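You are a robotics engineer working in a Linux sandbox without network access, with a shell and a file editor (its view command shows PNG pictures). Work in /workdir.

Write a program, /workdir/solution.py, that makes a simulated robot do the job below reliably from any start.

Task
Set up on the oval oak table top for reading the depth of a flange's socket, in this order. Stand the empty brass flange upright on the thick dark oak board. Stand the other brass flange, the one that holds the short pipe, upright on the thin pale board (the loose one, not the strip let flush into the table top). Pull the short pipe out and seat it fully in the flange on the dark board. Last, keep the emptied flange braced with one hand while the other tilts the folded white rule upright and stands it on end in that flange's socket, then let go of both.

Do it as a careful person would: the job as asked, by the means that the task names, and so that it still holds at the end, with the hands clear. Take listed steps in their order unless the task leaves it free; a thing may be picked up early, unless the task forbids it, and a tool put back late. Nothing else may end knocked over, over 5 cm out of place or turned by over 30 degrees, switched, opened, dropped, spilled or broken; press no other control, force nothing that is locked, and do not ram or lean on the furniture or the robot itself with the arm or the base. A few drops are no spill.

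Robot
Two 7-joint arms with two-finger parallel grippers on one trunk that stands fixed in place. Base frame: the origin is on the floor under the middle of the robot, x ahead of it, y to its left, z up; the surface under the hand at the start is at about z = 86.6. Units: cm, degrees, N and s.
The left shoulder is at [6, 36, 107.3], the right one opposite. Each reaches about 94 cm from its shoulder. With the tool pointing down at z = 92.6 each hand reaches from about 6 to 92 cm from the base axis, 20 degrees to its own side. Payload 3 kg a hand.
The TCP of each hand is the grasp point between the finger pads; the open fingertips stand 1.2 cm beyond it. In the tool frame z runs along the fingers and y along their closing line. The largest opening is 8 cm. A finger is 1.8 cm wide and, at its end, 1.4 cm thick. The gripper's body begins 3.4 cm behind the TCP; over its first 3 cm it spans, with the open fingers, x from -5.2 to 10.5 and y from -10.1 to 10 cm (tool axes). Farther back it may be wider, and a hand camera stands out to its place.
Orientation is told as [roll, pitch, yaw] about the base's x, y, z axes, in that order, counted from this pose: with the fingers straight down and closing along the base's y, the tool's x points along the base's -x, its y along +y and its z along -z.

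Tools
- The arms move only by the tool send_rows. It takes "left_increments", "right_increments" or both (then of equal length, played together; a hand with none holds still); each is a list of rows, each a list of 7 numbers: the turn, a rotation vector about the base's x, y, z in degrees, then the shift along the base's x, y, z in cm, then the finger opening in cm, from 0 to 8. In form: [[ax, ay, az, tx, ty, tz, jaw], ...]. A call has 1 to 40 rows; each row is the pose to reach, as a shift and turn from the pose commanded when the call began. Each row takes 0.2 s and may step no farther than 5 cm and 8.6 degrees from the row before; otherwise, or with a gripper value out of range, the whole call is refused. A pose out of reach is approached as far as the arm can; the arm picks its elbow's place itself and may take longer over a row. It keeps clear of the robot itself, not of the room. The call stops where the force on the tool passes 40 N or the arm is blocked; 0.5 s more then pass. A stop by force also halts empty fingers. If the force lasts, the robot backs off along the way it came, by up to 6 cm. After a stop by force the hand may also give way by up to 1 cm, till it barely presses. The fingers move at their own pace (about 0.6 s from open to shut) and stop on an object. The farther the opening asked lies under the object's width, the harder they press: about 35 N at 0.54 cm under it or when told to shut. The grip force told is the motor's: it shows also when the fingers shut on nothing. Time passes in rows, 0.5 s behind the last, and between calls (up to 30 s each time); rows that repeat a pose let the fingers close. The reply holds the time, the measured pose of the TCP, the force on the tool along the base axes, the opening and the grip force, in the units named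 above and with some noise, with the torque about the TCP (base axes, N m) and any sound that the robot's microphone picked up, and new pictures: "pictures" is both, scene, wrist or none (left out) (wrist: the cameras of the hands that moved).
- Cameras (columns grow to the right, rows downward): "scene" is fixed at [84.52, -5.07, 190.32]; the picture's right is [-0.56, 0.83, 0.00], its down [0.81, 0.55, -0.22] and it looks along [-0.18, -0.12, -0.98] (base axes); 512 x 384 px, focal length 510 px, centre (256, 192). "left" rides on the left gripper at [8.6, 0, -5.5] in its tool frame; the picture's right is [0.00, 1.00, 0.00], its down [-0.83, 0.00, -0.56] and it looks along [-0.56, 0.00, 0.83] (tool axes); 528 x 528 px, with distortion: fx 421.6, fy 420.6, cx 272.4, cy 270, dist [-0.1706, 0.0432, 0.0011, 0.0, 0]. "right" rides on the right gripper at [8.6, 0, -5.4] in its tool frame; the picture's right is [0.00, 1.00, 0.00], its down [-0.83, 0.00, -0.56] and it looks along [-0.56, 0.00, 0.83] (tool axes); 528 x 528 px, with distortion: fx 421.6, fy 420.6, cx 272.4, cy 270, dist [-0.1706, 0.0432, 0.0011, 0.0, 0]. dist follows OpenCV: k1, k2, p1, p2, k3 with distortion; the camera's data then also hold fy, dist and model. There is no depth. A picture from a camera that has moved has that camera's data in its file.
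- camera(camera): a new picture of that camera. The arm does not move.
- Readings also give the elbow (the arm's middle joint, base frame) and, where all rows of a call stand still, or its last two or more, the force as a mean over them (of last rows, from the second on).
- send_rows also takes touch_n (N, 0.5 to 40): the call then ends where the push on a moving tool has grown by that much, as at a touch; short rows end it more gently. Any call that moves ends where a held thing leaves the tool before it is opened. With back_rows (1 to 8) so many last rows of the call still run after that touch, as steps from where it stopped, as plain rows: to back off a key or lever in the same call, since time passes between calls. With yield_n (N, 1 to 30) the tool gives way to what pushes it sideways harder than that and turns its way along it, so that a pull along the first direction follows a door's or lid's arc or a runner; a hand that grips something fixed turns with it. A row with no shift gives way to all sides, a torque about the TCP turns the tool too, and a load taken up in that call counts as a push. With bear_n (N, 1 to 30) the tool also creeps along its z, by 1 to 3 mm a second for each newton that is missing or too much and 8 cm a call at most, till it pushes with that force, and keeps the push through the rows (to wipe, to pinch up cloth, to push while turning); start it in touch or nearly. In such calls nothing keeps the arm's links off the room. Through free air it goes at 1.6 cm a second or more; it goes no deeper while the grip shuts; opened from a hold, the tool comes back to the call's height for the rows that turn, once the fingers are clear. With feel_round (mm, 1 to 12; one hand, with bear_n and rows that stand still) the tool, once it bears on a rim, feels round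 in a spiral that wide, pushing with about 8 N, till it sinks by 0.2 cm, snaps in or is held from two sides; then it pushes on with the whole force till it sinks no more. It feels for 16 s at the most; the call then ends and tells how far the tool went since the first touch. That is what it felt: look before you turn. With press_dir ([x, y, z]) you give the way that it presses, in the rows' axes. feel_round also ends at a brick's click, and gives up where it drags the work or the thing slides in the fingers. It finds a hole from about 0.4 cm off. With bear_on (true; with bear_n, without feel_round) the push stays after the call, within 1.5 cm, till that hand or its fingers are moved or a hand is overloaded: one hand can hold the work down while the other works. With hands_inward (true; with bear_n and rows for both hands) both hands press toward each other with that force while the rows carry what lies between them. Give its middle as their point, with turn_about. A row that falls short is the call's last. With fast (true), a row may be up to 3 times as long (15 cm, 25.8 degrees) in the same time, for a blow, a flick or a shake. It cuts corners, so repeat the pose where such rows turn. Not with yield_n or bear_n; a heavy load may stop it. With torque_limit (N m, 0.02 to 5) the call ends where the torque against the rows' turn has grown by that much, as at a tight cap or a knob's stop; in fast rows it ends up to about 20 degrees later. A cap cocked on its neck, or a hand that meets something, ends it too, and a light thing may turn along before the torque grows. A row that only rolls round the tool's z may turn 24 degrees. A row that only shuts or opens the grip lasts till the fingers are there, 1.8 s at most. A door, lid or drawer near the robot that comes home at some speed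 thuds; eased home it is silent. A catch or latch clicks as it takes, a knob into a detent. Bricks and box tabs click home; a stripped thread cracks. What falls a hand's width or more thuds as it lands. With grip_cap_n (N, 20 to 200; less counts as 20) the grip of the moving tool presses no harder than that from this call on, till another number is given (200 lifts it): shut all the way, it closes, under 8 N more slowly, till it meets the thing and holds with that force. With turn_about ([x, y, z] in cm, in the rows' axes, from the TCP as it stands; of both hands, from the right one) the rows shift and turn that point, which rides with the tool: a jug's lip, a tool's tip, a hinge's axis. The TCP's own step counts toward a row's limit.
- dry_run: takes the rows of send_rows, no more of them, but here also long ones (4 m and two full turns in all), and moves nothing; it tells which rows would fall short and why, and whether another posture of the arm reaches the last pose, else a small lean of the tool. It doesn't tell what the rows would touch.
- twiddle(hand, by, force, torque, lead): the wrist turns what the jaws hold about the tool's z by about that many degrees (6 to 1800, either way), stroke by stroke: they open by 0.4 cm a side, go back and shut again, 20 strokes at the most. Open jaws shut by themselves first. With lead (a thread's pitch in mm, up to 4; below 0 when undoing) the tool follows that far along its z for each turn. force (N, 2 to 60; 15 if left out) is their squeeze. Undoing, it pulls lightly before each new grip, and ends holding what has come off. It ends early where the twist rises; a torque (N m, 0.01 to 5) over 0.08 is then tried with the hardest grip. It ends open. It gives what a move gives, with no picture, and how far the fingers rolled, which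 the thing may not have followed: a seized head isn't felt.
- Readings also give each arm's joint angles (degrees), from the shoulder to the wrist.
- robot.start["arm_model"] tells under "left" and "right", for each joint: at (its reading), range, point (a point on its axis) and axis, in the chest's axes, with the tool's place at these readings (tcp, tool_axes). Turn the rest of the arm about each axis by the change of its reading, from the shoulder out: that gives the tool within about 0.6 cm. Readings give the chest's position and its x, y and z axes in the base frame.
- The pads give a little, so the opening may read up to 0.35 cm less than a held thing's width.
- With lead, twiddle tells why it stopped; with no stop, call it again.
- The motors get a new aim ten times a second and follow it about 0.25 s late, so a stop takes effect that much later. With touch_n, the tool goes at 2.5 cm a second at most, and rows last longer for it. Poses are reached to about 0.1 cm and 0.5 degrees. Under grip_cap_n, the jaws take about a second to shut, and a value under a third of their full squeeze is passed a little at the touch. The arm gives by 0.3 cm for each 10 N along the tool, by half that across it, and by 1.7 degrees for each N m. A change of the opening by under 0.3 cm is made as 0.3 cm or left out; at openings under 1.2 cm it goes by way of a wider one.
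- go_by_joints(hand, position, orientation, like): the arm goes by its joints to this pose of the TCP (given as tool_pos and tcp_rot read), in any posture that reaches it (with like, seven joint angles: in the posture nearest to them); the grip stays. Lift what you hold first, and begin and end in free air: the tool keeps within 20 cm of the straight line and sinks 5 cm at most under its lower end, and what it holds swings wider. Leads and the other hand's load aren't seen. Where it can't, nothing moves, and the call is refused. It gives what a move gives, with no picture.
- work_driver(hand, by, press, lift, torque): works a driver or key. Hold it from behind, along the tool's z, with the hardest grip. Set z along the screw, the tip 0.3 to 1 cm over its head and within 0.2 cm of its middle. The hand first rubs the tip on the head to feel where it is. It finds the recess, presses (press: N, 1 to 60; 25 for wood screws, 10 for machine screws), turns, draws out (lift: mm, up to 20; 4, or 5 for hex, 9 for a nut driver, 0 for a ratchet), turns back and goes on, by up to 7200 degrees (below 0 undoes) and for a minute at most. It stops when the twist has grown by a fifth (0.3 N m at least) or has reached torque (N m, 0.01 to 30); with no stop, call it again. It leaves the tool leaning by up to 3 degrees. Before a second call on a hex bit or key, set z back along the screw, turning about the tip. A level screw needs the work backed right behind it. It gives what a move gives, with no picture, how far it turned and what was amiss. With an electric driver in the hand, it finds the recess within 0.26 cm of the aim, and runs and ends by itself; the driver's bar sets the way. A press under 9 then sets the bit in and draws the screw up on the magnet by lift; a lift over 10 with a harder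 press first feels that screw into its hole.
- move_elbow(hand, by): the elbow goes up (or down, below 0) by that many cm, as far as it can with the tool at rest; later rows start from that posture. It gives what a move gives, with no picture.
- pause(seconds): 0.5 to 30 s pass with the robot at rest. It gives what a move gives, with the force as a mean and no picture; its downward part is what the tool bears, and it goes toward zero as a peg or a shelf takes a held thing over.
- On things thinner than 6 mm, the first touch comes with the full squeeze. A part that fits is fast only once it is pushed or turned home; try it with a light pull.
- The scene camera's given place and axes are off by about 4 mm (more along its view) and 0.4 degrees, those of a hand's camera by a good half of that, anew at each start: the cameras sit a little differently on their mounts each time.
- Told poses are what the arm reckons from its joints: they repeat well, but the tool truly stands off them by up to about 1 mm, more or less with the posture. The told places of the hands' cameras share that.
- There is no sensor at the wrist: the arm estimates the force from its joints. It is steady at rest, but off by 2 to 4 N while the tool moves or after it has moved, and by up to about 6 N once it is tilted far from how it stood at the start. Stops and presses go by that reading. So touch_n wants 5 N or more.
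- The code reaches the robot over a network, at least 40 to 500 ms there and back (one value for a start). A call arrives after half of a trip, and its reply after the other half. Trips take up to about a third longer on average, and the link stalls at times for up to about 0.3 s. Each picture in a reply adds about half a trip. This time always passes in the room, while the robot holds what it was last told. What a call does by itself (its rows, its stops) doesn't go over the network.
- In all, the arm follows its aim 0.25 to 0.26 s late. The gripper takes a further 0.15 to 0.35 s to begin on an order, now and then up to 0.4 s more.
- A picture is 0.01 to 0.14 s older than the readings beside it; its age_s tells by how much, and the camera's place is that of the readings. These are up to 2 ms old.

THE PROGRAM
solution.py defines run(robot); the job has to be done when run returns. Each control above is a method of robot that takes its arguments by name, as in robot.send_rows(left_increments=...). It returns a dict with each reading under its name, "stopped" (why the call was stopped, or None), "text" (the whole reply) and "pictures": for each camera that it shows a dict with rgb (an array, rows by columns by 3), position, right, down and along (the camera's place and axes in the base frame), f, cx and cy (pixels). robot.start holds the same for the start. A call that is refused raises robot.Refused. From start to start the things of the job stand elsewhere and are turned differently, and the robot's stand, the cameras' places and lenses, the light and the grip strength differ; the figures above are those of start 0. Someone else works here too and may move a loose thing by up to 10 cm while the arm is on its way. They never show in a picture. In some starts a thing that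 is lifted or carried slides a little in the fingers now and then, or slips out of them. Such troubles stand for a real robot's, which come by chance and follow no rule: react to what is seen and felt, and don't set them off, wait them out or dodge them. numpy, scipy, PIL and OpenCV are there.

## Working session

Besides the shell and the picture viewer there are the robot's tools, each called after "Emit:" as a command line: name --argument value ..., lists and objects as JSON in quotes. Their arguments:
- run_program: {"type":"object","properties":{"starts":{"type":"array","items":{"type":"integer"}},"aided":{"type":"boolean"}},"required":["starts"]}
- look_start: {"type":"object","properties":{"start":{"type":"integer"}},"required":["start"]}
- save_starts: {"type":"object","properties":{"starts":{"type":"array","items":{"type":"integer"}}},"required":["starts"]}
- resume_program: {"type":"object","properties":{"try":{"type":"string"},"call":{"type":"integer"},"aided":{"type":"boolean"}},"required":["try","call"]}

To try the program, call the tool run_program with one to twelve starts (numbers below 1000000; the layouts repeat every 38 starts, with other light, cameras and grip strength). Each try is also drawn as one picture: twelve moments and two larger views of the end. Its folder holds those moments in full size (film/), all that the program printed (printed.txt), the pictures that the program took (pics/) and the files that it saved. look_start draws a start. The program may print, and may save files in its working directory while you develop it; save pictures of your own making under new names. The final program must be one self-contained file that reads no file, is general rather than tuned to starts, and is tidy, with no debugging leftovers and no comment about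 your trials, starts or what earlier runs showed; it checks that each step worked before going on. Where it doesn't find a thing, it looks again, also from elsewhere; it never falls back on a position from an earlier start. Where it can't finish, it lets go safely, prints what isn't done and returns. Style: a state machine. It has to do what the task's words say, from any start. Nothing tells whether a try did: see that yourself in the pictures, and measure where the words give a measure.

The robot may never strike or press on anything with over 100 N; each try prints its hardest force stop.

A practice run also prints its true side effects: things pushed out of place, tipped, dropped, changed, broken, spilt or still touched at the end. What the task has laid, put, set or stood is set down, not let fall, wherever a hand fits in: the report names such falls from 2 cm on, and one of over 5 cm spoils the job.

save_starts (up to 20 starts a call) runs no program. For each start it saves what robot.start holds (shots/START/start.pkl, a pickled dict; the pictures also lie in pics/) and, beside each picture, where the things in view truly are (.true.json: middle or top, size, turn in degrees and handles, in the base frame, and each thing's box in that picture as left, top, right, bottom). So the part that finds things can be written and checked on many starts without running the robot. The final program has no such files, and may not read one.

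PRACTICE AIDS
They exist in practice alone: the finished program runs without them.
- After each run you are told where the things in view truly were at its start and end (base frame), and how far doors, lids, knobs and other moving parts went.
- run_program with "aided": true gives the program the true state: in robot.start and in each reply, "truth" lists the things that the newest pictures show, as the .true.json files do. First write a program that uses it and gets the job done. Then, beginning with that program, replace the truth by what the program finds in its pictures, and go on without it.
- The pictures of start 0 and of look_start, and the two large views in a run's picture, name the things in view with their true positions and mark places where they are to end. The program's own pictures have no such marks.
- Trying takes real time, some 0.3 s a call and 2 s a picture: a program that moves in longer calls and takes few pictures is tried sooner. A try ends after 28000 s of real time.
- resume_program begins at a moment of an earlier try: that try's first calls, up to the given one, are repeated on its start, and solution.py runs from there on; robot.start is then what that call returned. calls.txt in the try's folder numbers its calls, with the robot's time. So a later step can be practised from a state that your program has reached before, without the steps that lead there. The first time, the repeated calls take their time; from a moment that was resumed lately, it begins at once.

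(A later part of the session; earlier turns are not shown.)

```bash
cd /workdir; cat dev/p5_body.py dev/p6_job.py
```

```text
# ---------------------------------------------------------------- moving the arms

SIDES = ("left", "right")


def other_side(side):
    return SIDES[1 - SIDES.index(side)]


class Body:
    """The robot's latest readings, and its moves in terms of poses."""

    def __init__(self, robot):
        self.robot = robot
        self.reading = robot.start
        self.arms = {side: Arm(side, robot.start) for side in SIDES}
        self.jaw = dict.fromkeys(SIDES, 8.0)

    def tool(self, side):
        return from_told(self.reading[f"{side}_tool_pos"], self.reading[f"{side}_tcp_rot"])

    def posture(self, side):
        return np.array(self.reading[f"{side}_joint angles"], float)

    def width(self, side):
        return self.reading[f"{side}_width"]

    def balls(self, side):
        return self.arms[side].balls(self.posture(side), self.width(side))

    def holds(self, side, width=None):
        """Whether the fingers press on something, of this width if one is given."""
        fits = self.width(side) > 0.5 if width is None else abs(self.width(side) - width) < 0.45
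        return fits and self.reading[f"{side}_grasp_force"] > 8

    def call(self, control, **arguments):
        """Use a control of the robot; returns why it stopped early, if it did."""
        try:
            self.reading = getattr(self.robot, control)(**arguments)
        except self.robot.Refused as refusal:
            raise Trouble(f"{control} was refused: {refusal}") from refusal
        return self.reading["stopped"]

    def follow(self, side, keys, step=3.0, angle_step=7.0, **options):
        """Move the tool straight through key poses; returns why it stopped early, if it did."""
        keys = [self.tool(side)] + list(keys)
        path = np.concatenate([leg(a, b, step, angle_step, eased=True) for a, b in zip(keys, keys[1:])])
        while len(path):
            spin, shift = difference(self.tool(side), path[:40])
            count = min([len(spin), *np.flatnonzero(length(spin) > 150)])
            rows = np.c_[spin, shift, np.full(len(spin), self.jaw[side])][:count]
            stopped = self.call("send_rows", **{f"{side}_increments": rows.tolist()}, **options)
            if stopped:
                return stopped
            path = path[count:]
        return None

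    def go(self, side, keys, **options):
        """Like follow, for moves that have to arrive."""
        stopped = self.follow(side, keys, **options)
        if stopped:
            raise Trouble(f"the {side} hand {stopped}")
        spin, shift = difference(self.tool(side), keys[-1])
        if length(shift) > 0.8 or length(spin) > 3:
            raise Trouble(f"the {side} hand fell short by {length(shift):.1f} cm")

    def stand_still(self, sides, rows, **options):
        increments = {f"{side}_increments": [[0.0] * 6 + [self.jaw[side]]] * rows for side in sides}
        return self.call("send_rows", **increments, **options)

    def set_jaw(self, side, jaw):
        self.jaw[side] = jaw
        self.stand_still([side], 2)

    def swing(self, side, goal):
        """Go to a posture by the joints, in pieces that stay close to the straight joint path."""
        start = self.posture(side)
        span = np.abs(goal - start) / [35, 35, 50, 45, 80, 60, 130]
        pieces = math.ceil(span.max() - 0.02)
        for k in range(1, pieces + 1):
            q = start + (goal - start) * k / pieces
            position, orientation = to_told(self.arms[side].chain(q)[0])
            stopped = self.call("go_by_joints", hand=side, position=position,
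                                orientation=orientation, like=q.tolist())
            if stopped:
                raise Trouble(f"the {side} arm {stopped}")

    def views(self, sides):
        """New pictures from the scene camera and from these hands."""
        self.stand_still(sides, 1, pictures="both")
        balls = [np.concatenate(part) for part in zip(*map(self.balls, SIDES))]
        return [View(camera, picture, balls) for camera, picture in self.reading["pictures"].items()]


# ---------------------------------------------------------------- the job

TRIES_PER_STEP = 7
TRIES_TO_SEAT = 4
MOVED = 1.2           # a thing that is this far from where it was calls for a new plan

# From where the hands overlook the table: place, heading and tilt of the fingers.
# They wait at the first pair, and use the others to look for what is missing.
LOOKOUTS = [{"left": ((56, 25, 124), -58, 14), "right": ((57, -31, 130), 12, -6)},
            {"left": ((70, 24, 126), -85, 6), "right": ((68, -48, 126), 42, -6)},
            {"left": ((48, 30, 128), -30, 8), "right": ((62, -16, 127), -20, -4)}]


class Job:
    """The state machine. Each state is a method that returns the name of the next state."""

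    def __init__(self, robot):
        self.body = Body(robot)
        self.eyes = Eyes()
        self.lookouts = [{side: self.posture_for(side, *spot[side]) for side in SIDES} for spot in LOOKOUTS]
        self.tries = dict.fromkeys(STEPS, 0)
        self.inland = None        # a place well inside the table's edge
        self.zero_end = None      # direction in which the rule's scale begins
        self.name = self.base = self.grips = self.plan = self.brace_plan = None
        self.hand = "right"       # the hand that does the step
        self.planned = {}         # where things were when the plan was made
        self.load = {}            # what the hand carries: poses in the tool frame
        self.trail = []           # poses that the carried thing has passed
        self.setbacks = 0         # since the thing was picked up

    def run(self):
        state = "survey"
        while state != "end":
            try:
                state = getattr(self, state)()
            except Trouble as trouble:
                print(f"{state}: {trouble}")
                self.setbacks += 1
                state = "report" if self.setbacks > 9 else "recover"

    # ---- seeing

    @property
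    def world(self):
        return self.eyes.belief.things

    def look(self, *sides):
        self.eyes.look(self.body.views(sides))

    def look_at_load(self, *sides):
        views = self.body.views(sides)
        self.check_grip()
        tool = self.body.tool(self.hand)
        self.eyes.look(views, self.load_poses(), tool)
        self.load = {name: inverse(tool) @ self.world[name] for name in self.load}

    def changes(self):
        """Things that are lost or no longer where the plan has them."""
        return [name for name, T in self.planned.items() if name not in self.load
                and (name not in self.world or displacement(name, T, self.world[name]) > MOVED)]

    def is_done(self, name, base):
        if not {name, base} <= set(self.world) - self.eyes.unsettled:
            return False
        goal = seat(name, base, self.world[base])
        T = likest(name, self.world[name], goal)
        x, y, z = np.abs(apply(inverse(goal), foot_of(name, T)[None])[0] + HALF[name][2] * Z)
        if base in FLANGES:
            return math.hypot(x, y) < 1.5 and z < 0.5 and tilt_of(T) < 8
        return x < HALF[base][0] - 4.5 and y < HALF[base][1] - 3.2 and z < 0.5 and tilt_of(T) < 3

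    # ---- planning

    def posture_for(self, side, position, heading, tilt):
        arm = self.body.arms[side]
        q, _ = arm.solve(pose(tool_axes(heading, tilt, 0), position)[None])
        return q[np.argmin(arm.strain(q))]

    def room(self, side, other_posture=None):
        """What one arm has to avoid, with the other one where it is or in a given posture."""
        other = other_side(side)
        balls = (self.body.balls(other) if other_posture is None
                 else self.body.arms[other].balls(other_posture, 8.0))
        return Room(self.world.items(), balls)

    def riders(self):
        """What stands in the thing of this step and goes along with it."""
        return [name for name in (PIPE, RULE) if self.name in FLANGES and name in self.world
                and in_socket(name, self.world[name], self.world[self.name])]

    def goal(self):
        room = self.room(self.hand).without(self.name, *self.riders())
        return find_seat(room, self.name, self.base, self.world[self.base])

    def routes(self, room, T, lift):
        yaws = np.arange(-270, 271, 30.0) if tilt_of(T) > 45 else np.arange(-75, 76, 15.0)
        rise = HEADROOM + SOCKET_DEPTH * (self.base in FLANGES)
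        return find_routes(room, self.name, T, self.goal(), rise, lift, yaws, self.inland)

    def plan_carry(self, room):
        """The best way to take the step's thing and bring it to its place, or None."""
        T, arm = self.world[self.name], self.body.arms[self.hand]
        rest = room.without(self.name, *self.riders())
        ends = [T] if self.name in FLANGES else [end for end in (T, T @ UPSIDE_DOWN) if end[2, 2] > -0.5]
        plans = []
        for end in ends:
            socketed = self.name not in FLANGES and any(in_socket(self.name, T, self.world[f]) for f in FLANGES)
            lift = (SOCKET_DEPTH + HEADROOM) * end[:3, 2] if socketed else HEADROOM * Z
            reaches = find_reaches(arm, rest.plus(self.name, T), self.name, end, self.grips)
            plan = reaches and find_carry(arm, rest, reaches, self.routes(rest, end, lift), self.grips.width)
            if plan:
                zero_up = self.name == RULE and end[:3, 2] @ self.zero_end > 0.5
                plans.append((plan.cost + 6 * zero_up, plan))
        return min(plans, key=lambda pair: pair[0])[1] if plans else None

    def plan_braces(self):
        """Ways for the other hand to hold the flange, from different sides, the best first."""
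        side = other_side(self.hand)
        arm, room = self.body.arms[side], self.room(side, self.lookouts[0][self.hand])
        reaches = find_reaches(arm, room, self.base, self.world[self.base], brace_grips())
        headings = np.array([unit((reach.thing @ reach.grip)[:3, 2] * [1, 1, 0]) for reach in reaches])
        chosen = []
        for i in np.argsort([reach.cost - 2 * arm.mirror * way[1] for reach, way in zip(reaches, headings)]):
            if all(headings[i] @ headings[k] < 0.9 for k in chosen):
                chosen.append(i)
        return [reaches[i] for i in chosen[:4]]

    def plan_from_here(self):
        """A new route for what the hand already carries."""
        T, arm = self.load_poses()[self.name], self.body.arms[self.hand]
        if self.base not in self.world:
            return None
        rest, posture = self.room(self.hand).without(*self.load), self.body.posture(self.hand)
        reach = Reach(T, inverse(self.load[self.name]), posture, posture, 0.0)
        return find_carry(arm, rest, [reach], self.routes(rest, T, 0.1 * Z), self.grips.width)

    # ---- moving

    def travel(self, side, goal):
        start = self.body.posture(side)
        if np.abs(goal - start).max() > 8:
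            for posture in find_way(self.body.arms[side], self.room(side), start, goal, 8.0):
                self.body.swing(side, posture)

    def come_near(self, side, reach, jaw):
        """Bring the open hand to where it sees the thing along its fingers."""
        self.travel(side, reach.perch)
        self.body.jaw[side] = jaw
        self.body.go(side, [way_out(reach.thing @ reach.grip)[1]])
        self.look(side)

    def take_hold(self, side, name, reach, width):
        """Reach in, make sure that the thing is still there, and close the fingers on it."""
        def aim():
            if name in self.changes():
                raise Trouble(f"the {name} is not where it was")
            return likest(name, self.world[name], reach.thing) @ reach.grip

        tool = aim()
        self.body.go(side, [way_out(tool)[1], tool], step=0.6, touch_n=12)
        self.look(side)
        if length(place(aim()) - place(self.body.tool(side))) > 0.25:
            self.body.go(side, [aim()], step=0.4, touch_n=12)
        self.body.set_jaw(side, 0.0)
        if not self.body.holds(side, width):
            raise Trouble(f"the {side} fingers closed to {self.body.width(side):.1f} cm")

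    def let_go(self, side, jaw):
        self.body.set_jaw(side, jaw)
        self.body.follow(side, [way_out(self.body.tool(side))[1]], step=1.5)

    def rise(self, side):
        tool = self.body.tool(side)
        if place(tool)[2] < PERCH_Z - 1:
            self.body.follow(side, [shifted(tool, (PERCH_Z - place(tool)[2]) * Z)])

    def load_poses(self):
        tool = self.body.tool(self.hand)
        return {name: tool @ T for name, T in self.load.items()}

    def check_grip(self):
        if not self.body.holds(self.hand, self.grips.width):
            raise Trouble(f"the {self.name} has slipped")

    def move_load(self, keys, **options):
        self.body.go(self.hand, [key @ inverse(self.load[self.name]) for key in keys], **options)
        self.check_grip()

    def sink(self, depth):
        """Lower the hand till it touches, by this much at most; returns whether it touched."""
        goal = shifted(self.body.tool(self.hand), -depth * Z)
        return bool(self.body.follow(self.hand, [goal], step=0.4, touch_n=7))

    def height_over(self, T):
        return place(self.load_poses()[self.name])[2] - place(T)[2]

    def lower_to(self, T, feel):
        """Lower the load till it stands at T; with `feel`, search for the socket if it meets the rim."""
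        touched = self.sink(self.height_over(T) + 1.0)
        self.check_grip()
        if feel and touched and self.height_over(T) > 1.5:
            self.body.stand_still([self.hand], 2, bear_n=9, feel_round=3, press_dir=[0, 0, -1])
            self.check_grip()
            if self.height_over(T) < SOCKET_DEPTH - 0.6:
                touched = self.sink(max(self.height_over(T), 0) + 1.0)
        return touched

    def drop_load(self):
        self.eyes.left_hand(self.load_poses())
        self.load, self.trail = {}, []

    # ---- states

    def survey(self):
        """Find all things, with the arms out of the way."""
        for lookout in self.lookouts:
            for side in SIDES:
                self.travel(side, lookout[side])
            self.eyes.look(self.body.views(SIDES), everywhere=True)
            if set(HALF) <= set(self.world) - self.eyes.unsettled:
                break
        else:
            return "finish"
        if self.inland is None:
            self.inland = (place(self.world[SPARE]) + place(self.world[HOLDER])) / 2
        if self.zero_end is None or RULE in self.eyes.handled:
            self.zero_end = self.eyes.zero_end()
        return "choose"

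    def choose(self):
        """Take the first step that is not done, and plan it for either hand."""
        open_steps = [step for step in STEPS if not self.is_done(*step)]
        if not open_steps or self.tries[open_steps[0]] >= TRIES_PER_STEP:
            return "finish"
        self.name, self.base = open_steps[0]
        self.tries[open_steps[0]] += 1
        self.planned, self.setbacks = dict(self.world), 0
        if self.name == RULE:
            self.grips = rule_grips(flat=abs(self.world[RULE][2, 1]) > 0.7)
        else:
            self.grips = pipe_grips() if self.name == PIPE else flange_grips(bool(self.riders()))
        for self.hand in ("right", "left"):
            helper = other_side(self.hand)
            for self.brace_plan in self.plan_braces() if self.name == RULE else [None]:
                posture = self.brace_plan.posture if self.brace_plan else self.lookouts[0][helper]
                self.plan = self.plan_carry(self.room(self.hand, posture))
                if self.plan and self.brace_plan:
                    return "brace"
                if self.plan:
                    self.travel(helper, posture)
                    return "approach"
        raise Trouble(f"no way found to move the {self.name}")

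    def brace(self):
        helper = other_side(self.hand)
        self.travel(self.hand, self.lookouts[0][self.hand])
        self.come_near(helper, self.brace_plan, 8.0)
        self.take_hold(helper, self.base, self.brace_plan, 2 * HUB_RADIUS)
        return "approach"

    def approach(self):
        self.come_near(self.hand, self.plan.reach, self.grips.jaw)
        if self.changes():
            raise Trouble(f"the {self.changes()[0]} is not where it was")
        return "grasp"

    def grasp(self):
        self.take_hold(self.hand, self.name, self.plan.reach, self.grips.width)
        tool, T = self.body.tool(self.hand), likest(self.name, self.world[self.name], self.plan.reach.thing)
        centring = -(place(T) - place(tool)) @ tool[:3, 1] * tool[:3, 1]
        poses = {self.name: T, **{name: self.world[name] for name in self.riders()}}
        self.world.update({name: shifted(T, centring) for name, T in poses.items()})
        self.load = {name: inverse(tool) @ self.world[name] for name in poses}
        self.trail = [self.world[self.name]]
        return "lift"

    def lift(self):
        keys, grip = self.plan.keys, self.load[self.name]
        self.trail.append(shifted(self.trail[0], place(keys[1]) - place(keys[0])))
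        self.move_load(self.trail[-1:], step=1.0)
        self.look_at_load(self.hand)
        if length(place(inverse(self.load[self.name])) - place(inverse(grip))) > 1.6 and self.name != RULE:
            return "put_back"
        return "reroute" if self.changes() else "carry"

    def reroute(self):
        self.setbacks += 1
        self.plan, self.planned = self.plan_from_here(), dict(self.world)
        return "carry" if self.plan and self.setbacks < 6 else "put_back"

    def carry(self):
        if self.brace_plan and not self.body.holds(other_side(self.hand), 2 * HUB_RADIUS):
            raise Trouble(f"the {self.base} is not braced")
        self.trail += list(self.plan.keys[2:-1])
        self.move_load(self.plan.keys[2:-1], step=2.0, angle_step=5.0)
        self.look_at_load(*SIDES)
        return "reroute" if self.changes() else "set_down"

    def set_down(self):
        """Line the load up over its place, and lower it by touch."""
        socket = self.base in FLANGES
        for attempt in range(TRIES_TO_SEAT):
            for clearance in (SOCKET_DEPTH + 1.0, SOCKET_DEPTH + 0.6) if socket else (HEADROOM,):
                goal = pose(upright(self.load_poses()[self.name]), self.goal())
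                self.move_load([shifted(goal, clearance * Z)], step=1.0)
                if clearance > SOCKET_DEPTH + 0.8:
                    self.look_at_load(*SIDES if self.brace_plan else [self.hand])
                if self.changes():
                    return "reroute"
            touched = self.lower_to(goal, feel=socket and attempt > 0)
            if not touched or abs(self.height_over(goal)) > 0.6:
                self.look_at_load(*SIDES)
            if touched and self.height_over(goal) < 0.9:
                return "release"
            self.move_load([shifted(self.load_poses()[self.name], max(clearance + 0.5 - self.height_over(goal), 1) * Z)],
                           step=1.0)
            self.look_at_load(*SIDES)
            if self.changes():
                return "reroute"
        return "put_back"

    def put_back(self):
        """Take the load back along the way it came, to grasp it anew."""
        here = place(self.load_poses()[self.name])
        passed = 2 + np.argmin([length(place(key) - here) for key in self.trail[1:]])
        self.move_load(self.trail[1:passed][::-1], step=2.0, angle_step=5.0)
        self.lower_to(self.trail[0], feel=self.height_over(self.trail[0]) > SOCKET_DEPTH)
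        return "release"

    def release(self):
        self.drop_load()
        self.let_go(self.hand, self.grips.jaw)
        self.look(self.hand)
        self.rise(self.hand)
        helper = other_side(self.hand)
        if self.brace_plan:
            self.let_go(helper, 8.0)
            self.rise(helper)
        all_seen = set(HALF) <= set(self.world) - self.eyes.unsettled
        return "choose" if all_seen and not self.brace_plan else "survey"

    def recover(self):
        """Go on with what is still held well; otherwise free both hands without dropping anything."""
        self.body.call("pause", seconds=1.5)
        if self.load and self.body.holds(self.hand, self.grips.width) and self.setbacks < 8:
            self.look_at_load(*SIDES)
            return "put_back" if self.setbacks > 2 or len(self.trail) < 3 else "reroute"
        for side in (self.hand, other_side(self.hand)):
            if self.body.holds(side):
                if side == self.hand and self.load:
                    self.sink(place(self.body.tool(side))[2] - TABLE_Z - 1.4)
                self.body.set_jaw(side, min(8.0, self.body.width(side) + 1.6))
            if side == self.hand:
                self.drop_load()
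            tool = self.body.tool(side)
            if place(tool)[2] < PERCH_Z - 1:
                self.body.follow(side, way_out(shifted(tool, 1.5 * Z))[:2], step=1.0)
                self.rise(side)
            self.body.set_jaw(side, 8.0)
        self.brace_plan = None
        return "survey"

    def finish(self):
        for side in SIDES:
            self.travel(side, self.lookouts[0][side])
        return "report"

    def report(self):
        open_steps = [step for step in STEPS if not self.is_done(*step)]
        for name, base in open_steps:
            print(f"Not done: the {name} is not seen standing {'in' if base in FLANGES else 'on'} the {base}.")
        if not open_steps:
            print("All four steps are done.")
        return "end"


def run(robot):
    Job(robot).run()
```

```bash
cd /workdir; cat dev/tail_dev.py dev/rp.py dev/vt.py dev/t5.py dev/zl.py dev/sl.py dev/sum.py dev/tr.sh; ls runs
```

```text
# ---- development harness
import pickle, time, resource
NAMES={SPARE:'spare flange',HOLDER:'pipe flange',PIPE:'short pipe',DARK:'dark oak sample',PALE:'thin test board',RULE:'folding rule'}
def run(robot):
    job=Job(robot); body=job.body; f=open('trace.txt','w'); log=[]; S={'state':None,'T':{},'prev':{},'t':time.process_time()}
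    def P(*a): print(*a,file=f); f.flush()
    for st in 'survey choose brace approach grasp lift reroute carry set_down put_back release recover finish'.split():
        def wrap(st=st,old=getattr(job,st)):
            S['state']=st; P('==',st,job.name,job.hand,'cpu %.0f'%time.process_time())
            try: return old()
            except Trouble as e: P('!! TROUBLE',e); raise
        setattr(job,st,wrap)
    oldcall=body.call
    def call(control,**a):
        st=oldcall(control,**a); r=body.reading; h=a.get('hand') or (job.hand if job.hand+'_increments' in a or control=='pause' else other_side(job.hand))
        S['T']={t['name']:t for t in r.get('truth',[])}
        P('  t%.1f'%r['time'],control,h,len(a.get(h+'_increments',[])),{k:v for k,v in a.items() if k in('touch_n','feel_round')} or '',r[h+'_tool_pos'],'F',r[h+'_wrist_force'],'w',r[h+'_width'],r[h+'_grasp_force'],st[:150] if st else '',r.get('sound',''))
        if 'feel_round' in a: P('       ',r['text'][-400:].replace('\n',' '))
        for n,tn in NAMES.items():
            if tn in S['T']:
                t=S['T'][tn]; c=np.array(t['centre'],float)
                if n in S['prev'] and (length(c-S['prev'][n][0])>0.15 or t['tilt']!=S['prev'][n][1]):
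                    P('       truth',n,t['centre'],t['yaw'],t['tilt'],t['foot_top_z'],'in hand',apply(inverse(body.tool(job.hand)),c[None])[0].round(1))
                S['prev'][n]=(c,t['tilt'])
        return st
    body.call=call
    oldlook=job.eyes.look; oldfit=job.eyes.find_again
    def again(name,ev):
        t=time.process_time(); oldfit(name,ev); P('       again',name,'found' if name in job.world else 'LOST','unsettled' if name in job.eyes.unsettled else '','%.1fs'%(time.process_time()-t))
    job.eyes.find_again=again
    def look(views,held=None,tool=None,everywhere=False):
        e=job.eyes
        rec=dict(pics={c:dict(p,rgb=cv2.imencode('.png',p['rgb'])[1]) for c,p in body.reading['pictures'].items()},balls=views[0].balls,held=held,tool=tool,truth=S['T'],state=S['state'],name=job.name,
                 before=(dict(e.belief.things),dict(e.belief.mounts),e.belief.covariance.copy(),set(e.handled),set(e.unsettled),e.in_hand))
        oldlook(views,held,tool,everywhere); rec['after']=dict(job.world); log.append(rec); pickle.dump(rec,open('look%02d.pkl'%(len(log)-1),'wb'))
        s=''
        for n,T in job.world.items():
            fit=fit_outlines([n],e.belief,views); s+=' | %s %d/%d'%(n.split()[n in(PIPE,RULE)][:5],fit.matched,fit.edges)
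            if NAMES[n] in S['T']:
                t=S['T'][NAMES[n]]; d=place(T)-t['centre']-[0,0,0.04]; s+=' e%.2f'%length(d)+(' ***' if length(d)>0.5 else '')
                if n==job.name: s+=' (%.2f %.2f %.2f tilt %.1f/%d)'%(*d,tilt_of(T),t['tilt'])
        P('     look',len(log)-1,[v.camera[0] for v in views],s)
    job.eyes.look=look
    job.run()
    print('cpu %.0f s, %.0f MB, %d looks'%(time.process_time(),resource.getrusage(0).ru_maxrss/1e3,len(log)))
"""replay the looks of runs with the current vision"""
exec(open('/workdir/dev/vt.py').read())
import glob,os
for k,v in os.environ.items():
    if k.startswith('V_'): globals()[k[2:]]=eval(v)
TOT=dict(err=[],close=[],rel=[],bad=0,again=0)
def tool_of(v):
    # the tool's pose from its camera's
    C=pose(np.array([[0,1,0],[-.829,0,-.559],[-.559,0,.829]]).T,[8.6,0,-5.45]); return v.told@inverse(C)
def replay(run,verbose,upto=99):
    e=Eyes(); prev=None; n=len(glob.glob(f'/workdir/runs/{run}/look*.pkl')); agains=[]; bad=[]; rel=[]
    old=e.find_again; oldg=e.guesses
    def again(name,*a): agains.append((k,name[:6])); old(name,*a)
    def guesses(name,last,*a):
        if k==0 and name!=PIPE: return [[(rec['after'][name],RESTING,0)]]
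        return oldg(name,last,*a)
    e.find_again=again; e.guesses=guesses; washeld=set()
    for k in range(min(n,upto)):
        rec,pics,views,e0=load_look(run,k); held={}; cams=[v.camera for v in views]
        hand=rec.get('hand') or ('right' if 'right' in cams else 'left'); tool=rec['tool'] if rec['tool'] is not None else tool_of(views[cams.index(hand)])
        if rec['held'] and not washeld:
            for name in rec['held']: e.belief.things[name]=likest(name,e.belief.things[name],e0.belief.things[name])
            e.took_hold(list(rec['held']),ptool); load={nm:inverse(ptool)@e.belief.things[nm] for nm in rec['held']}
        if rec['held']: held={nm:tool@T for nm,T in load.items()}
        elif washeld or e0.unsettled-e.unsettled:
            e.left_hand({nm:e0.belief.things[nm]@inverse(prev[nm])@likest(nm,e.belief.things[nm],prev[nm]) for nm in washeld|(e0.unsettled-e.unsettled) if nm in e0.belief.things and nm in prev})
        washeld=set(held)
        e.look(views,hand,tool,held,rec['state']=='survey'); prev=rec['after']; s=''; err={}; ptool=tool
        load={nm:inverse(tool)@e.belief.things[nm] for nm in held}
        f=fit_outlines(list(e.belief.things),e.belief,[views[cams.index(hand)]]); TOT['close']+=list(f.matches)
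        for nm,T in e.belief.things.items():
            g=f.of(nm); s+=' | %s %d/%d'%(nm.split()[nm in(PIPE,RULE)][:5],sum(g.matches),len(g.matches))
            if NAMES[nm] in rec['truth']:
                d=place(T)-rec['truth'][NAMES[nm]]['centre']-[0,0,0.04]; err[nm]=d; s+=' e%.2f'%length(d)
                if nm==rec['name']: TOT['err'].append(min(length(d),1))
                if length(d)>0.7: bad.append((k,nm[:6],round(float(length(d)),1)))
        if PIPE in held and SPARE in err and PIPE in err and rec['state'] in('set_down',): rel.append((err[PIPE]-err[SPARE]).round(2).tolist()); TOT['rel'].append(err[PIPE]-err[SPARE])
        if verbose: print(k,rec['state'],s,place(e.belief.mounts['right']))
    TOT['bad']+=len(bad); TOT['again']+=len([a for a in agains if a[0]])
    if '-q' not in sys.argv:
        print(run,'mount',place(e.belief.mounts['right']),'again',' '.join('%d:%s'%a for a in agains if a[0])); print('  bad',bad[:12]); print('  pipe-flange',rel[:3],flush=True)
for pat in sys.argv[1:]:
    if pat[0]!='-':
        for d in sorted(glob.glob('/workdir/runs/'+pat)): replay(os.path.basename(d),'-v' in sys.argv)
print({k:v for k,v in os.environ.items() if k.startswith('V_')},'err %.3f  support %.3f rel rms %s bad %d again %d'%(np.mean(TOT['err']),np.mean(TOT['close']),np.sqrt(np.mean(np.square(TOT['rel']),0)).round(3),TOT['bad'],TOT['again']))
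import sys,time,pickle
sys.path.insert(0,'/workdir')
for f in ('p1_geo','p2_arm','p3_plan','p4_vision','p4b_eyes'): exec(open(f'/workdir/dev/{f}.py').read())
import truth as TR
from montage import montage
np.set_printoptions(precision=2,suppress=True,linewidth=200)
NAMES={SPARE:'spare flange',HOLDER:'pipe flange',PIPE:'short pipe',DARK:'dark oak sample',PALE:'thin test board',RULE:'folding rule'}
def world_of(T):
    W={}
    for n,tn in NAMES.items():
        if tn not in T: continue
        t=T[tn]; c=np.array(t['centre'],float)
        if n==RULE:
            if t['foot_top_z'][1]-t['foot_top_z'][0]>20: R=np.eye(3)
            else: R=turn(Z,float(t['yaw']))@turn(Y,90.)@turn(Z,90.*(t['tilt']>45))
        elif n in STACKS: R=np.eye(3); c[2]=t['foot_top_z'][0]+HALF[n][2]
        else: R=turn(Z,t['yaw']+90.*(n==DARK))
        W[n]=pose(R,c)
    return W
def balls_of(arms,r):
    b=[arms[s].balls(np.array(r[s+'_joint angles'],float),r[s+'_width']) for s in('left','right')]
    return tuple(np.concatenate(x) for x in zip(*b))
def draw(view,rgb,W,scale=2):
    im=cv2.resize(cv2.cvtColor(rgb,cv2.COLOR_RGB2BGR),None,fx=scale,fy=scale,interpolation=cv2.INTER_CUBIC)
    for n,T in W.items():
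        p,a,sh=OUTLINES[n].seen_from(view.eye,T,0); rays=p-view.eye
        sh&=view.free_range(unit(rays),W.items(),0.22)>length(rays)-0.4
        px,ins=view.project(p)
        for q in px[sh&ins]: cv2.circle(im,tuple(np.round(((q+.5)*scale-.5)*16).astype(int).tolist()),20,(255,0,0) if n!=PIPE else (0,0,255),-1,cv2.LINE_AA,4)
    return im
def fresh():
    sp=np.concatenate([LOOSE]*6+[MOUNTING[c] for c in CAMERAS])
    return Belief({}, {c:np.eye(4) for c in CAMERAS}, np.diag(sp**2))
def rect(view,rgb,name,T,W,step=0.02,reach=25):
    """profiles per stretch as colour strips"""
    points,across,shown=OUTLINES[name].seen_from(view.eye,T,0); rays=points-view.eye
    shown&=view.free_range(unit(rays),W.items(),0.22)>length(rays)-0.4
    o=OUTLINES[name]; sg=np.sign(dot(across,(o.a+o.b)@axes(T).T))
    off=step*np.arange(-reach,reach+1)
    px,ins=view.project(points[:,:,None]+off[:,None]*(across*sg[...,None])[:,:,None]); shown&=ins.all(-1)
    im=cv2.remap(cv2.cvtColor(rgb,cv2.COLOR_RGB2BGR),px.reshape(-1,len(off),2).astype(np.float32),None,cv2.INTER_LINEAR)
    im[~shown.ravel()]=0
    im=cv2.resize(im,None,fx=3,fy=4,interpolation=cv2.INTER_NEAREST); im[::3,reach*3+1]=(255,0,0)
    return im
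def load_look(run,k):
    import glob
    rec=pickle.load(open(glob.glob(f'/workdir/runs/{run}*')[0]+'/look%02d.pkl'%k,'rb'))
    pics={c:dict(p,rgb=cv2.imdecode(p['rgb'],1)) for c,p in rec['pics'].items()}
    views=[View(c,p,rec['balls']) for c,p in pics.items()]
    th,mo,cov,ha,un=rec['before'][:5]
    e=Eyes(); e.belief=Belief(dict(th),dict(mo),cov.copy()); e.handled=set(ha); e.unsettled=set(un)
    return rec,pics,views,e
def show_look(run,ks,out='/workdir/view/look.png',scale=1.25,which='after'):
    ims=[]
    for k in ks:
        rec,pics,views,e=load_look(run,k); row=[]
        for v in views:
            v.pose=v.told@e.belief.mounts[v.camera]
            im=draw(v,pics[v.camera]['rgb'],rec[which] if which=='after' else e.belief.things,scale)
            pad=np.zeros((int(528*scale),int(528*scale),3),np.uint8); pad[:im.shape[0],:im.shape[1]]=im; row.append(pad)
        ims.append(np.concatenate(row,1))
    w=max(i.shape[1] for i in ims)
    cv2.imwrite(out,np.concatenate([np.pad(i,((0,0),(0,w-i.shape[1]),(0,0))) for i in ims],0))
exec(open('/workdir/dev/vt.py').read())
import resource
for s in map(int,sys.argv[1:]):
    d,T=TR.load(s); W=world_of(T); arms={k:Arm(k,d) for k in('left','right')}
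    views=[View(cam,pic,balls_of(arms,d)) for cam,pic in d['pictures'].items()]
    e=Eyes(); t=time.time(); e.look(views,everywhere=True); out=''
    for n in W:
        if n not in e.belief.things: out+=' | %s MISSING'%n; continue
        f=fit_outlines([n],e.belief,views); er=displacement(n,W[n],e.belief.things[n])
        out+=' | %s %d/%d e%.2f%s'%(n[:7],f.matched,f.edges,er,' ***' if er>0.8 else '')
    z=e.zero_end()@W[RULE][:3,2] if RULE in e.belief.things else 9
    print(s,'%.1fs'%(time.time()-t),out,'zero %.0f'%z,flush=True)
print(resource.getrusage(0).ru_maxrss/1e3)
"""zl.py run name k[:cam] ... : re-run looks, zoom on a thing with the fitted outlines"""
exec(open('/workdir/dev/vt.py').read())
name={'S':SPARE,'H':HOLDER,'P':PIPE,'R':RULE,'D':DARK,'B':PALE}[sys.argv[2]]; ims=[]
for a in sys.argv[3:]:
    k,cam=(a.split(':')+['right'])[:2]; rec,pics,views,e=load_look(sys.argv[1],int(k)); e.in_hand=rec['before'][5]
    e.look(views,rec['held'],rec['tool'],rec['state']=='survey'); v=[v for v in views if v.camera==cam][0]; v.pose=v.told@e.belief.mounts[cam]
    im=draw(v,pics[cam]['rgb'],e.belief.things,3); px,ins=v.project(apply(e.belief.things[name],SKIN[name])); px=px[ins]*3
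    c=(px.min(0)+px.max(0))/2; sz=max((px.max(0)-px.min(0)).max()+60,200); s=640/sz
    ims.append(cv2.warpAffine(im,np.array([[s,0,320-s*c[0]],[0,s,320-s*c[1]]]),(640,640),flags=cv2.INTER_AREA))
    print(k,{c:(place(T).round(2).tolist(),rotation_vector(axes(T)).round(2).tolist()) for c,T in e.belief.mounts.items()})
cv2.imwrite('/workdir/view/look.png',np.concatenate(ims,1))
exec(open('/workdir/dev/vt.py').read())
show_look(sys.argv[1],list(map(int,sys.argv[2:])))
import sys,re,glob
for pat in sys.argv[1:]:
  for d in sorted(glob.glob(f'/workdir/runs/{pat}*')):
    try: L=open(d+'/trace.txt').read().split('\n')
    except OSError: print(d,'no trace'); continue
    st=' '.join(l.split()[1][:4]+('' if l.split()[1]!='approach' else ':'+l.split()[2][:5]) for l in L if l.startswith('=='))
    st=re.sub(r'choo appr:(\w+) gras lift carr set_ rele',r'<\1>',st).replace('choo brac appr:folde gras lift carr set_ rele','<rule>')
    print('#####',d.split('/')[-1],st)
    for l in L:
        if 'TROUBLE' in l or 'LOST' in l or ('feel_round' in l and l.startswith('  t')): print('  ',l.strip()[:170])
        elif '***' in l: print('  ',' '.join(l.split()[:2]),[p.strip() for p in l.split('|') if '***' in p])
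    sets=[i for i,l in enumerate(L) if l.startswith('== set_down short')]
    for i in sets:
        j=next((k for k in range(i+1,len(L)) if L[k].startswith('==')),len(L)); n=sum("'touch_n': 7" in l for l in L[i:j])
        if n>1: print('   pipe sinks',n)
#!/bin/bash
# tr.sh run from-pattern count
f=$(ls -d /workdir/runs/$1*/ | head -1)trace.txt
grep -v "go_by_joints\|send_rows [a-z]* 1  .*[0-9]  $" $f | grep -A$3 -m1 -- "$2" | sed 's/stopped in row \([0-9]*\) ([a-z]* hand): the force on the tool changed.*/TOUCH \1/; s/send_rows //' | cut -c1-${4:-210}
003_start0
004_start0
004_start1
004_start2
005_start21
006_start2
007_start10
007_start11
007_start3
007_start4
007_start6
007_start7
007_start8
007_start9
008_start2
008_start3
009_start2
009_start3
010_start0
010_start1
010_start10
010_start33
010_start4
010_start7
```

```bash
cd /workdir; python3 dev/sum.py 010; dev/tr.sh 010_start0 "== choose pipe" 70
```

```text
##### 010_start0 surv <empty> <pipe> choo appr:short gras lift put_ rele surv choo appr:short reco surv fini
   t150.7 send_rows right 2 {'feel_round': 3} [61.05, -8.31, 109.9] F [-1.3, -4.4, 3.7] w 4.7 34.5
   look 14 ['pipe 10/43 e2.16 *** (1.17 1.46 1.06 tilt 0.8/21)']
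   look 15 ['pipe 15/50 e2.16 *** (1.16 1.45 1.09 tilt 0.8/21)']
   look 16 ['pipe 12/44 e2.15 *** (1.16 1.45 1.09 tilt 0.8/21)']
   look 17 ['pipe 21/39 e31.20 *** (21.59 -21.63 -6.28 tilt 90.0/21)']
   !! TROUBLE the right hand stopped in row 7 (right hand): the force on the tool passed its limit at 40 N (the readings are from after the stop); the commanded pose is now 
   again short pipe LOST  5.4s
   again short pipe LOST  3.6s
   again short pipe LOST  3.0s
##### 010_start1 surv choo appr:empty gras reco surv <empty> <pipe> <short> <rule> surv choo fini
   !! TROUBLE the empty flange is not where it was
   look 27 ['rule 7/8 e3.99 *** (-3.00 2.64 -0.05 tilt 90.5/0)']
   look 28 ['empty 21/33 e0.56 ***']
   look 29 ['empty 19/30 e0.54 ***']
   look 30 ['empty 21/30 e0.53 ***']
   pipe sinks 2
##### 010_start10 surv choo appr:empty gras reco surv <empty> <pipe> <short> <rule> surv choo fini
   !! TROUBLE the right hand stopped in row 17 (right hand): the force on the tool changed by as much as was asked; the commanded pose now lies on the row's line, as far alo
   look 10 ['pipe 11/13 e0.92 *** (0.11 -0.12 -0.90 tilt 0.4/0)', 'pipe 15/18 e0.92 ***']
   look 15 ['pipe 26/26 e0.88 *** (-0.28 -0.22 -0.81 tilt 0.5/0)']
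   t179.4 send_rows right 2 {'feel_round': 3} [94.23, -33.31, 104.81] F [1.2, 0.6, -2.4] w 4.7 28.8 stopped in row 2 (right hand): it sank and bears again, or is held from t
   pipe sinks 3
##### 010_start33 surv <empty> <pipe> <short> choo reco surv choo reco surv choo brac appr:folde reco surv choo appr:pipe gras lift carr rero carr set_ rele <rule> surv choo fini
   !! TROUBLE no way found to move the folded rule
   !! TROUBLE no way found to move the folded rule
   look 20 ['pale 14/18 e12.83 ***']
   look 21 ['pale 11/13 e12.86 ***']
   !! TROUBLE the pale board is not where it was
   look 22 ['pale 20/49 e12.86 ***']
   look 23 ['pale 19/28 e12.65 ***']
   look 24 ['pale 13/18 e12.65 ***']
   look 25 ['pale 14/20 e12.67 ***']
##### 010_start4 surv choo appr:empty gras reco surv choo reco surv choo reco surv choo reco surv choo reco surv choo reco surv choo reco surv choo fini
   !! TROUBLE the empty flange is not where it was
   look 3 ['empty 64/68 e0.51 *** (0.42 -0.28 0.01 tilt 0.0/0)']
   !! TROUBLE no way found to move the empty flange
   look 4 ['empty 64/68 e0.52 *** (0.43 -0.28 0.01 tilt 0.0/0)']
   !! TROUBLE no way found to move the empty flange
   look 5 ['empty 63/68 e0.53 *** (0.44 -0.29 0.01 tilt 0.1/0)']
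   !! TROUBLE no way found to move the empty flange
   look 6 ['empty 63/68 e0.54 *** (0.45 -0.30 0.01 tilt 0.1/0)']
   !! TROUBLE no way found to move the empty flange
   look 7 ['empty 62/68 e0.55 *** (0.46 -0.30 0.01 tilt 0.1/0)']
   !! TROUBLE no way found to move the empty flange
   look 8 ['empty 63/68 e0.56 *** (0.47 -0.31 0.01 tilt 0.1/0)']
   !! TROUBLE no way found to move the empty flange
   look 9 ['empty 63/68 e0.56 *** (0.47 -0.31 0.01 tilt 0.1/0)', 'dark 72/74 e0.50 ***', 'rule 76/85 e0.51 ***']
##### 010_start7 surv choo appr:empty gras reco surv <empty> <pipe> <short> <rule> surv choo fini
   look 0 ['pipe 45/47 e0.61 ***', 'dark 72/77 e0.55 ***', 'pipe 31/33 e0.55 ***', 'pale 61/70 e0.55 ***', 'rule 68/82 e0.51 ***']
   look 1 ['pipe 23/28 e0.58 ***', 'dark 27/28 e0.58 ***', 'pipe 13/14 e0.52 ***', 'pale 5/7 e0.54 ***', 'rule 32/35 e0.51 ***']
   look 2 ['empty 21/25 e0.60 *** (0.57 -0.19 0.01 tilt 0.0/0)', 'pipe 20/20 e0.55 ***', 'dark 27/27 e0.57 ***', 'pale 5/5 e0.51 ***']
   !! TROUBLE the empty flange is not where it was
   look 3 ['empty 63/71 e0.54 *** (0.49 -0.23 0.03 tilt 0.0/0)', 'pipe 43/48 e0.57 ***', 'dark 73/77 e0.59 ***', 'pale 59/70 e0.53 ***']
   look 4 ['pipe 21/24 e0.51 ***', 'dark 27/31 e0.55 ***']
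   look 5 ['pipe 17/17 e0.52 ***', 'dark 27/27 e0.57 ***']
   look 6 ['pipe 16/17 e0.51 ***', 'dark 27/27 e0.56 ***']
   look 7 ['pipe 38/41 e0.53 ***', 'dark 30/35 e0.56 ***']
   look 8 ['pipe 19/20 e0.55 ***', 'dark 30/32 e0.51 ***']
== choose pipe flange right cpu 22
== approach short pipe right cpu 24
  t112.7 right 2  [58.36, -10.06, 112.3] F [-0.8, -0.2, 1.4] w 7.49 0.0  
     look 11 ['s', 'r']  | empty 17/23 e0.20 | pipe 27/42 e0.07 | dark 27/27 e0.22 | pipe 27/34 e0.05 (-0.05 0.01 0.01 tilt 0.7/0) | pale 24/31 e0.08 | rule 13/17 e0.18
== grasp short pipe right cpu 24
  t120.4 right 25 {'touch_n': 12} [60.8, -8.46, 101.71] F [0.1, -1.1, 0.7] w 7.49 0.2  
     look 12 ['s', 'r']  | empty 18/23 e0.20 | pipe 24/32 e0.09 | dark 27/27 e0.22 | pipe 4/6 e0.05 (-0.05 0.01 0.02 tilt 0.7/0) | pale 18/26 e0.08 | rule 18/24 e0.19
  t124.3 right 2  [60.81, -8.49, 101.7] F [-1.3, -0.7, -0.3] w 4.73 34.5  
== lift short pipe right cpu 25
  t127.3 right 11  [60.87, -8.51, 109.91] F [-1.1, -1.1, -6.6] w 4.7 34.5  
       truth short pipe [60.8, -8.4, 104.0] -124.0 1 [98.1, 109.8] in hand [1.5 0.  5.7]
     look 13 ['s', 'r']  | empty 18/23 e0.21 | pipe 25/30 e0.08 | dark 27/27 e0.22 | pipe 18/18 e0.22 (-0.12 -0.17 -0.05 tilt 1.2/1) | pale 21/24 e0.08 | rule 14/18 e0.19
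== put_back short pipe right cpu 25
  t130.2 right 2  [60.98, -8.45, 112.61] F [0.3, 0.9, -5.7] w 4.7 35.0  
       truth short pipe [61.0, -8.4, 106.6] -124.0 0 [100.8, 112.5] in hand [ 1.5 -0.   5.8]
  t133.4 right 31 {'touch_n': 7} [61.03, -8.49, 109.92] F [-0.1, -0.8, -1.6] w 4.7 34.8 TOUCH 12
       truth short pipe [61.0, -8.4, 103.9] -124.0 0 [98.1, 109.8] in hand [1.5 0.  5.8]
  t150.7 right 2 {'feel_round': 3} [61.05, -8.31, 109.9] F [-1.3, -4.4, 3.7] w 4.7 34.5  
        [-0.01, 0.07, -0.07] right_width: 4.7 right_grasp_force: 34.5 right_joint angles: [23.5, 3.5, 3.1, 114.2, 0.9, 48.0, -3.0] right_elbow: [15.1, -31.5, 138.31] right joints allow a turn about the tool's z
       truth short pipe [61.1, -8.2, 103.9] -125.0 1 [98.0, 109.8] in hand [1.4 0.  5.8]
== release short pipe right cpu 25
  t152.9 right 2  [61.06, -8.3, 109.91] F [-0.6, -1.9, -1.8] w 7.51 0.0  
       truth short pipe [59.7, -9.9, 102.8] -119.0 21 [96.3, 109.3] in hand [ 3.7 -0.8  6.4]
  t155.6 right 10  [58.69, -9.55, 120.25] F [-0.3, -0.8, -2.2] w 7.51 0.0  
       again short pipe found unsettled 1.1s
     look 14 ['s', 'r']  | empty 17/23 e0.21 | pipe 21/32 e0.12 | dark 30/30 e0.23 | pipe 10/43 e2.16 *** (1.17 1.46 1.06 tilt 0.8/21) | pale 23/26 e0.07 | rule 13/17 e0.20
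== survey short pipe right cpu 27
       again short pipe found unsettled 5.3s
     look 15 ['s', 'r', 'l']  | empty 55/66 e0.22 | pipe 51/56 e0.13 | dark 76/77 e0.21 | pipe 15/50 e2.16 *** (1.16 1.45 1.09 tilt 0.8/21) | pale 51/58 e0.07 | rule 57/73 e0.16
       again short pipe found unsettled 5.7s
     look 16 ['s', 'r', 'l']  | empty 59/70 e0.21 | pipe 40/43 e0.13 | dark 74/77 e0.19 | pipe 12/44 e2.15 *** (1.16 1.45 1.09 tilt 0.8/21) | pale 40/50 e0.07 | rule 48/65 e0.17
       again short pipe found  4.6s
     look 17 ['s', 'r', 'l']  | empty 35/41 e0.21 | pipe 50/70 e0.13 | dark 53/54 e0.20 | pipe 21/39 e31.20 *** (21.59 -21.63 -6.28 tilt 90.0/21) | pale 38/43 e0.08 | rule 36/50 e0.16
== choose short pipe right cpu 45
== approach short pipe right cpu 45
  t206.9 right 7  [71.79, -22.23, 103.56] F [0.7, -1.0, 0.8] w 7.51 0.1 stopped in row 7 (right hand): the force on the tool passed its limit at 40 N (the readings are from after the stop); the commanded pose i
!! TROUBLE the right hand stopped in row 7 (right hand): the force on the tool passed its limit at 40 N (the readings are from after the stop); the commanded pose is now the measured one
== recover short pipe right cpu 45
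  t209.2 pause right 0  [71.85, -22.34, 103.65] F [0.8, 1.2, 1.7] w 7.51 0.1  
       truth short pipe [59.8, -9.9, 102.8] -120.0 20 [96.4, 109.2] in hand [-10.5  -0.9 -13.8]
  t213.3 right 17  [65.1, -16.26, 111.35] F [1.5, 0.6, 0.3] w 7.51 0.1  
  t214.6 right 3  [65.07, -16.29, 116.01] F [1.3, 0.1, -1.8] w 7.51 0.0  
  t215.9 right 2  [65.07, -16.3, 116.02] F [1.2, 0.1, -1.7] w 7.99 0.0  
  t217.1 left 2  [56.0, 25.02, 123.96] F [-1.5, -0.1, -1.1] w 7.99 0.0  
== survey short pipe right cpu 45
       again short pipe LOST  5.4s
     look 18 ['s', 'r', 'l']  | empty 57/67 e0.20 | pipe 54/70 e0.14 | dark 80/81 e0.20 | pale 49/57 e0.08 | rule 59/83 e0.17
       again short pipe LOST  3.6s
     look 19 ['s', 'r', 'l']  | empty 60/70 e0.20 | pipe 43/51 e0.15 | dark 74/77 e0.19 | pale 39/51 e0.08 | rule 50/70 e0.17
       again short pipe LOST  3.0s
     look 20 ['s', 'r', 'l']  | empty 39/48 e0.20 | pipe 53/70 e0.15 | dark 54/56 e0.19 | pale 36/42 e0.10 | rule 38/50 e0.17
== finish short pipe right cpu 59
```

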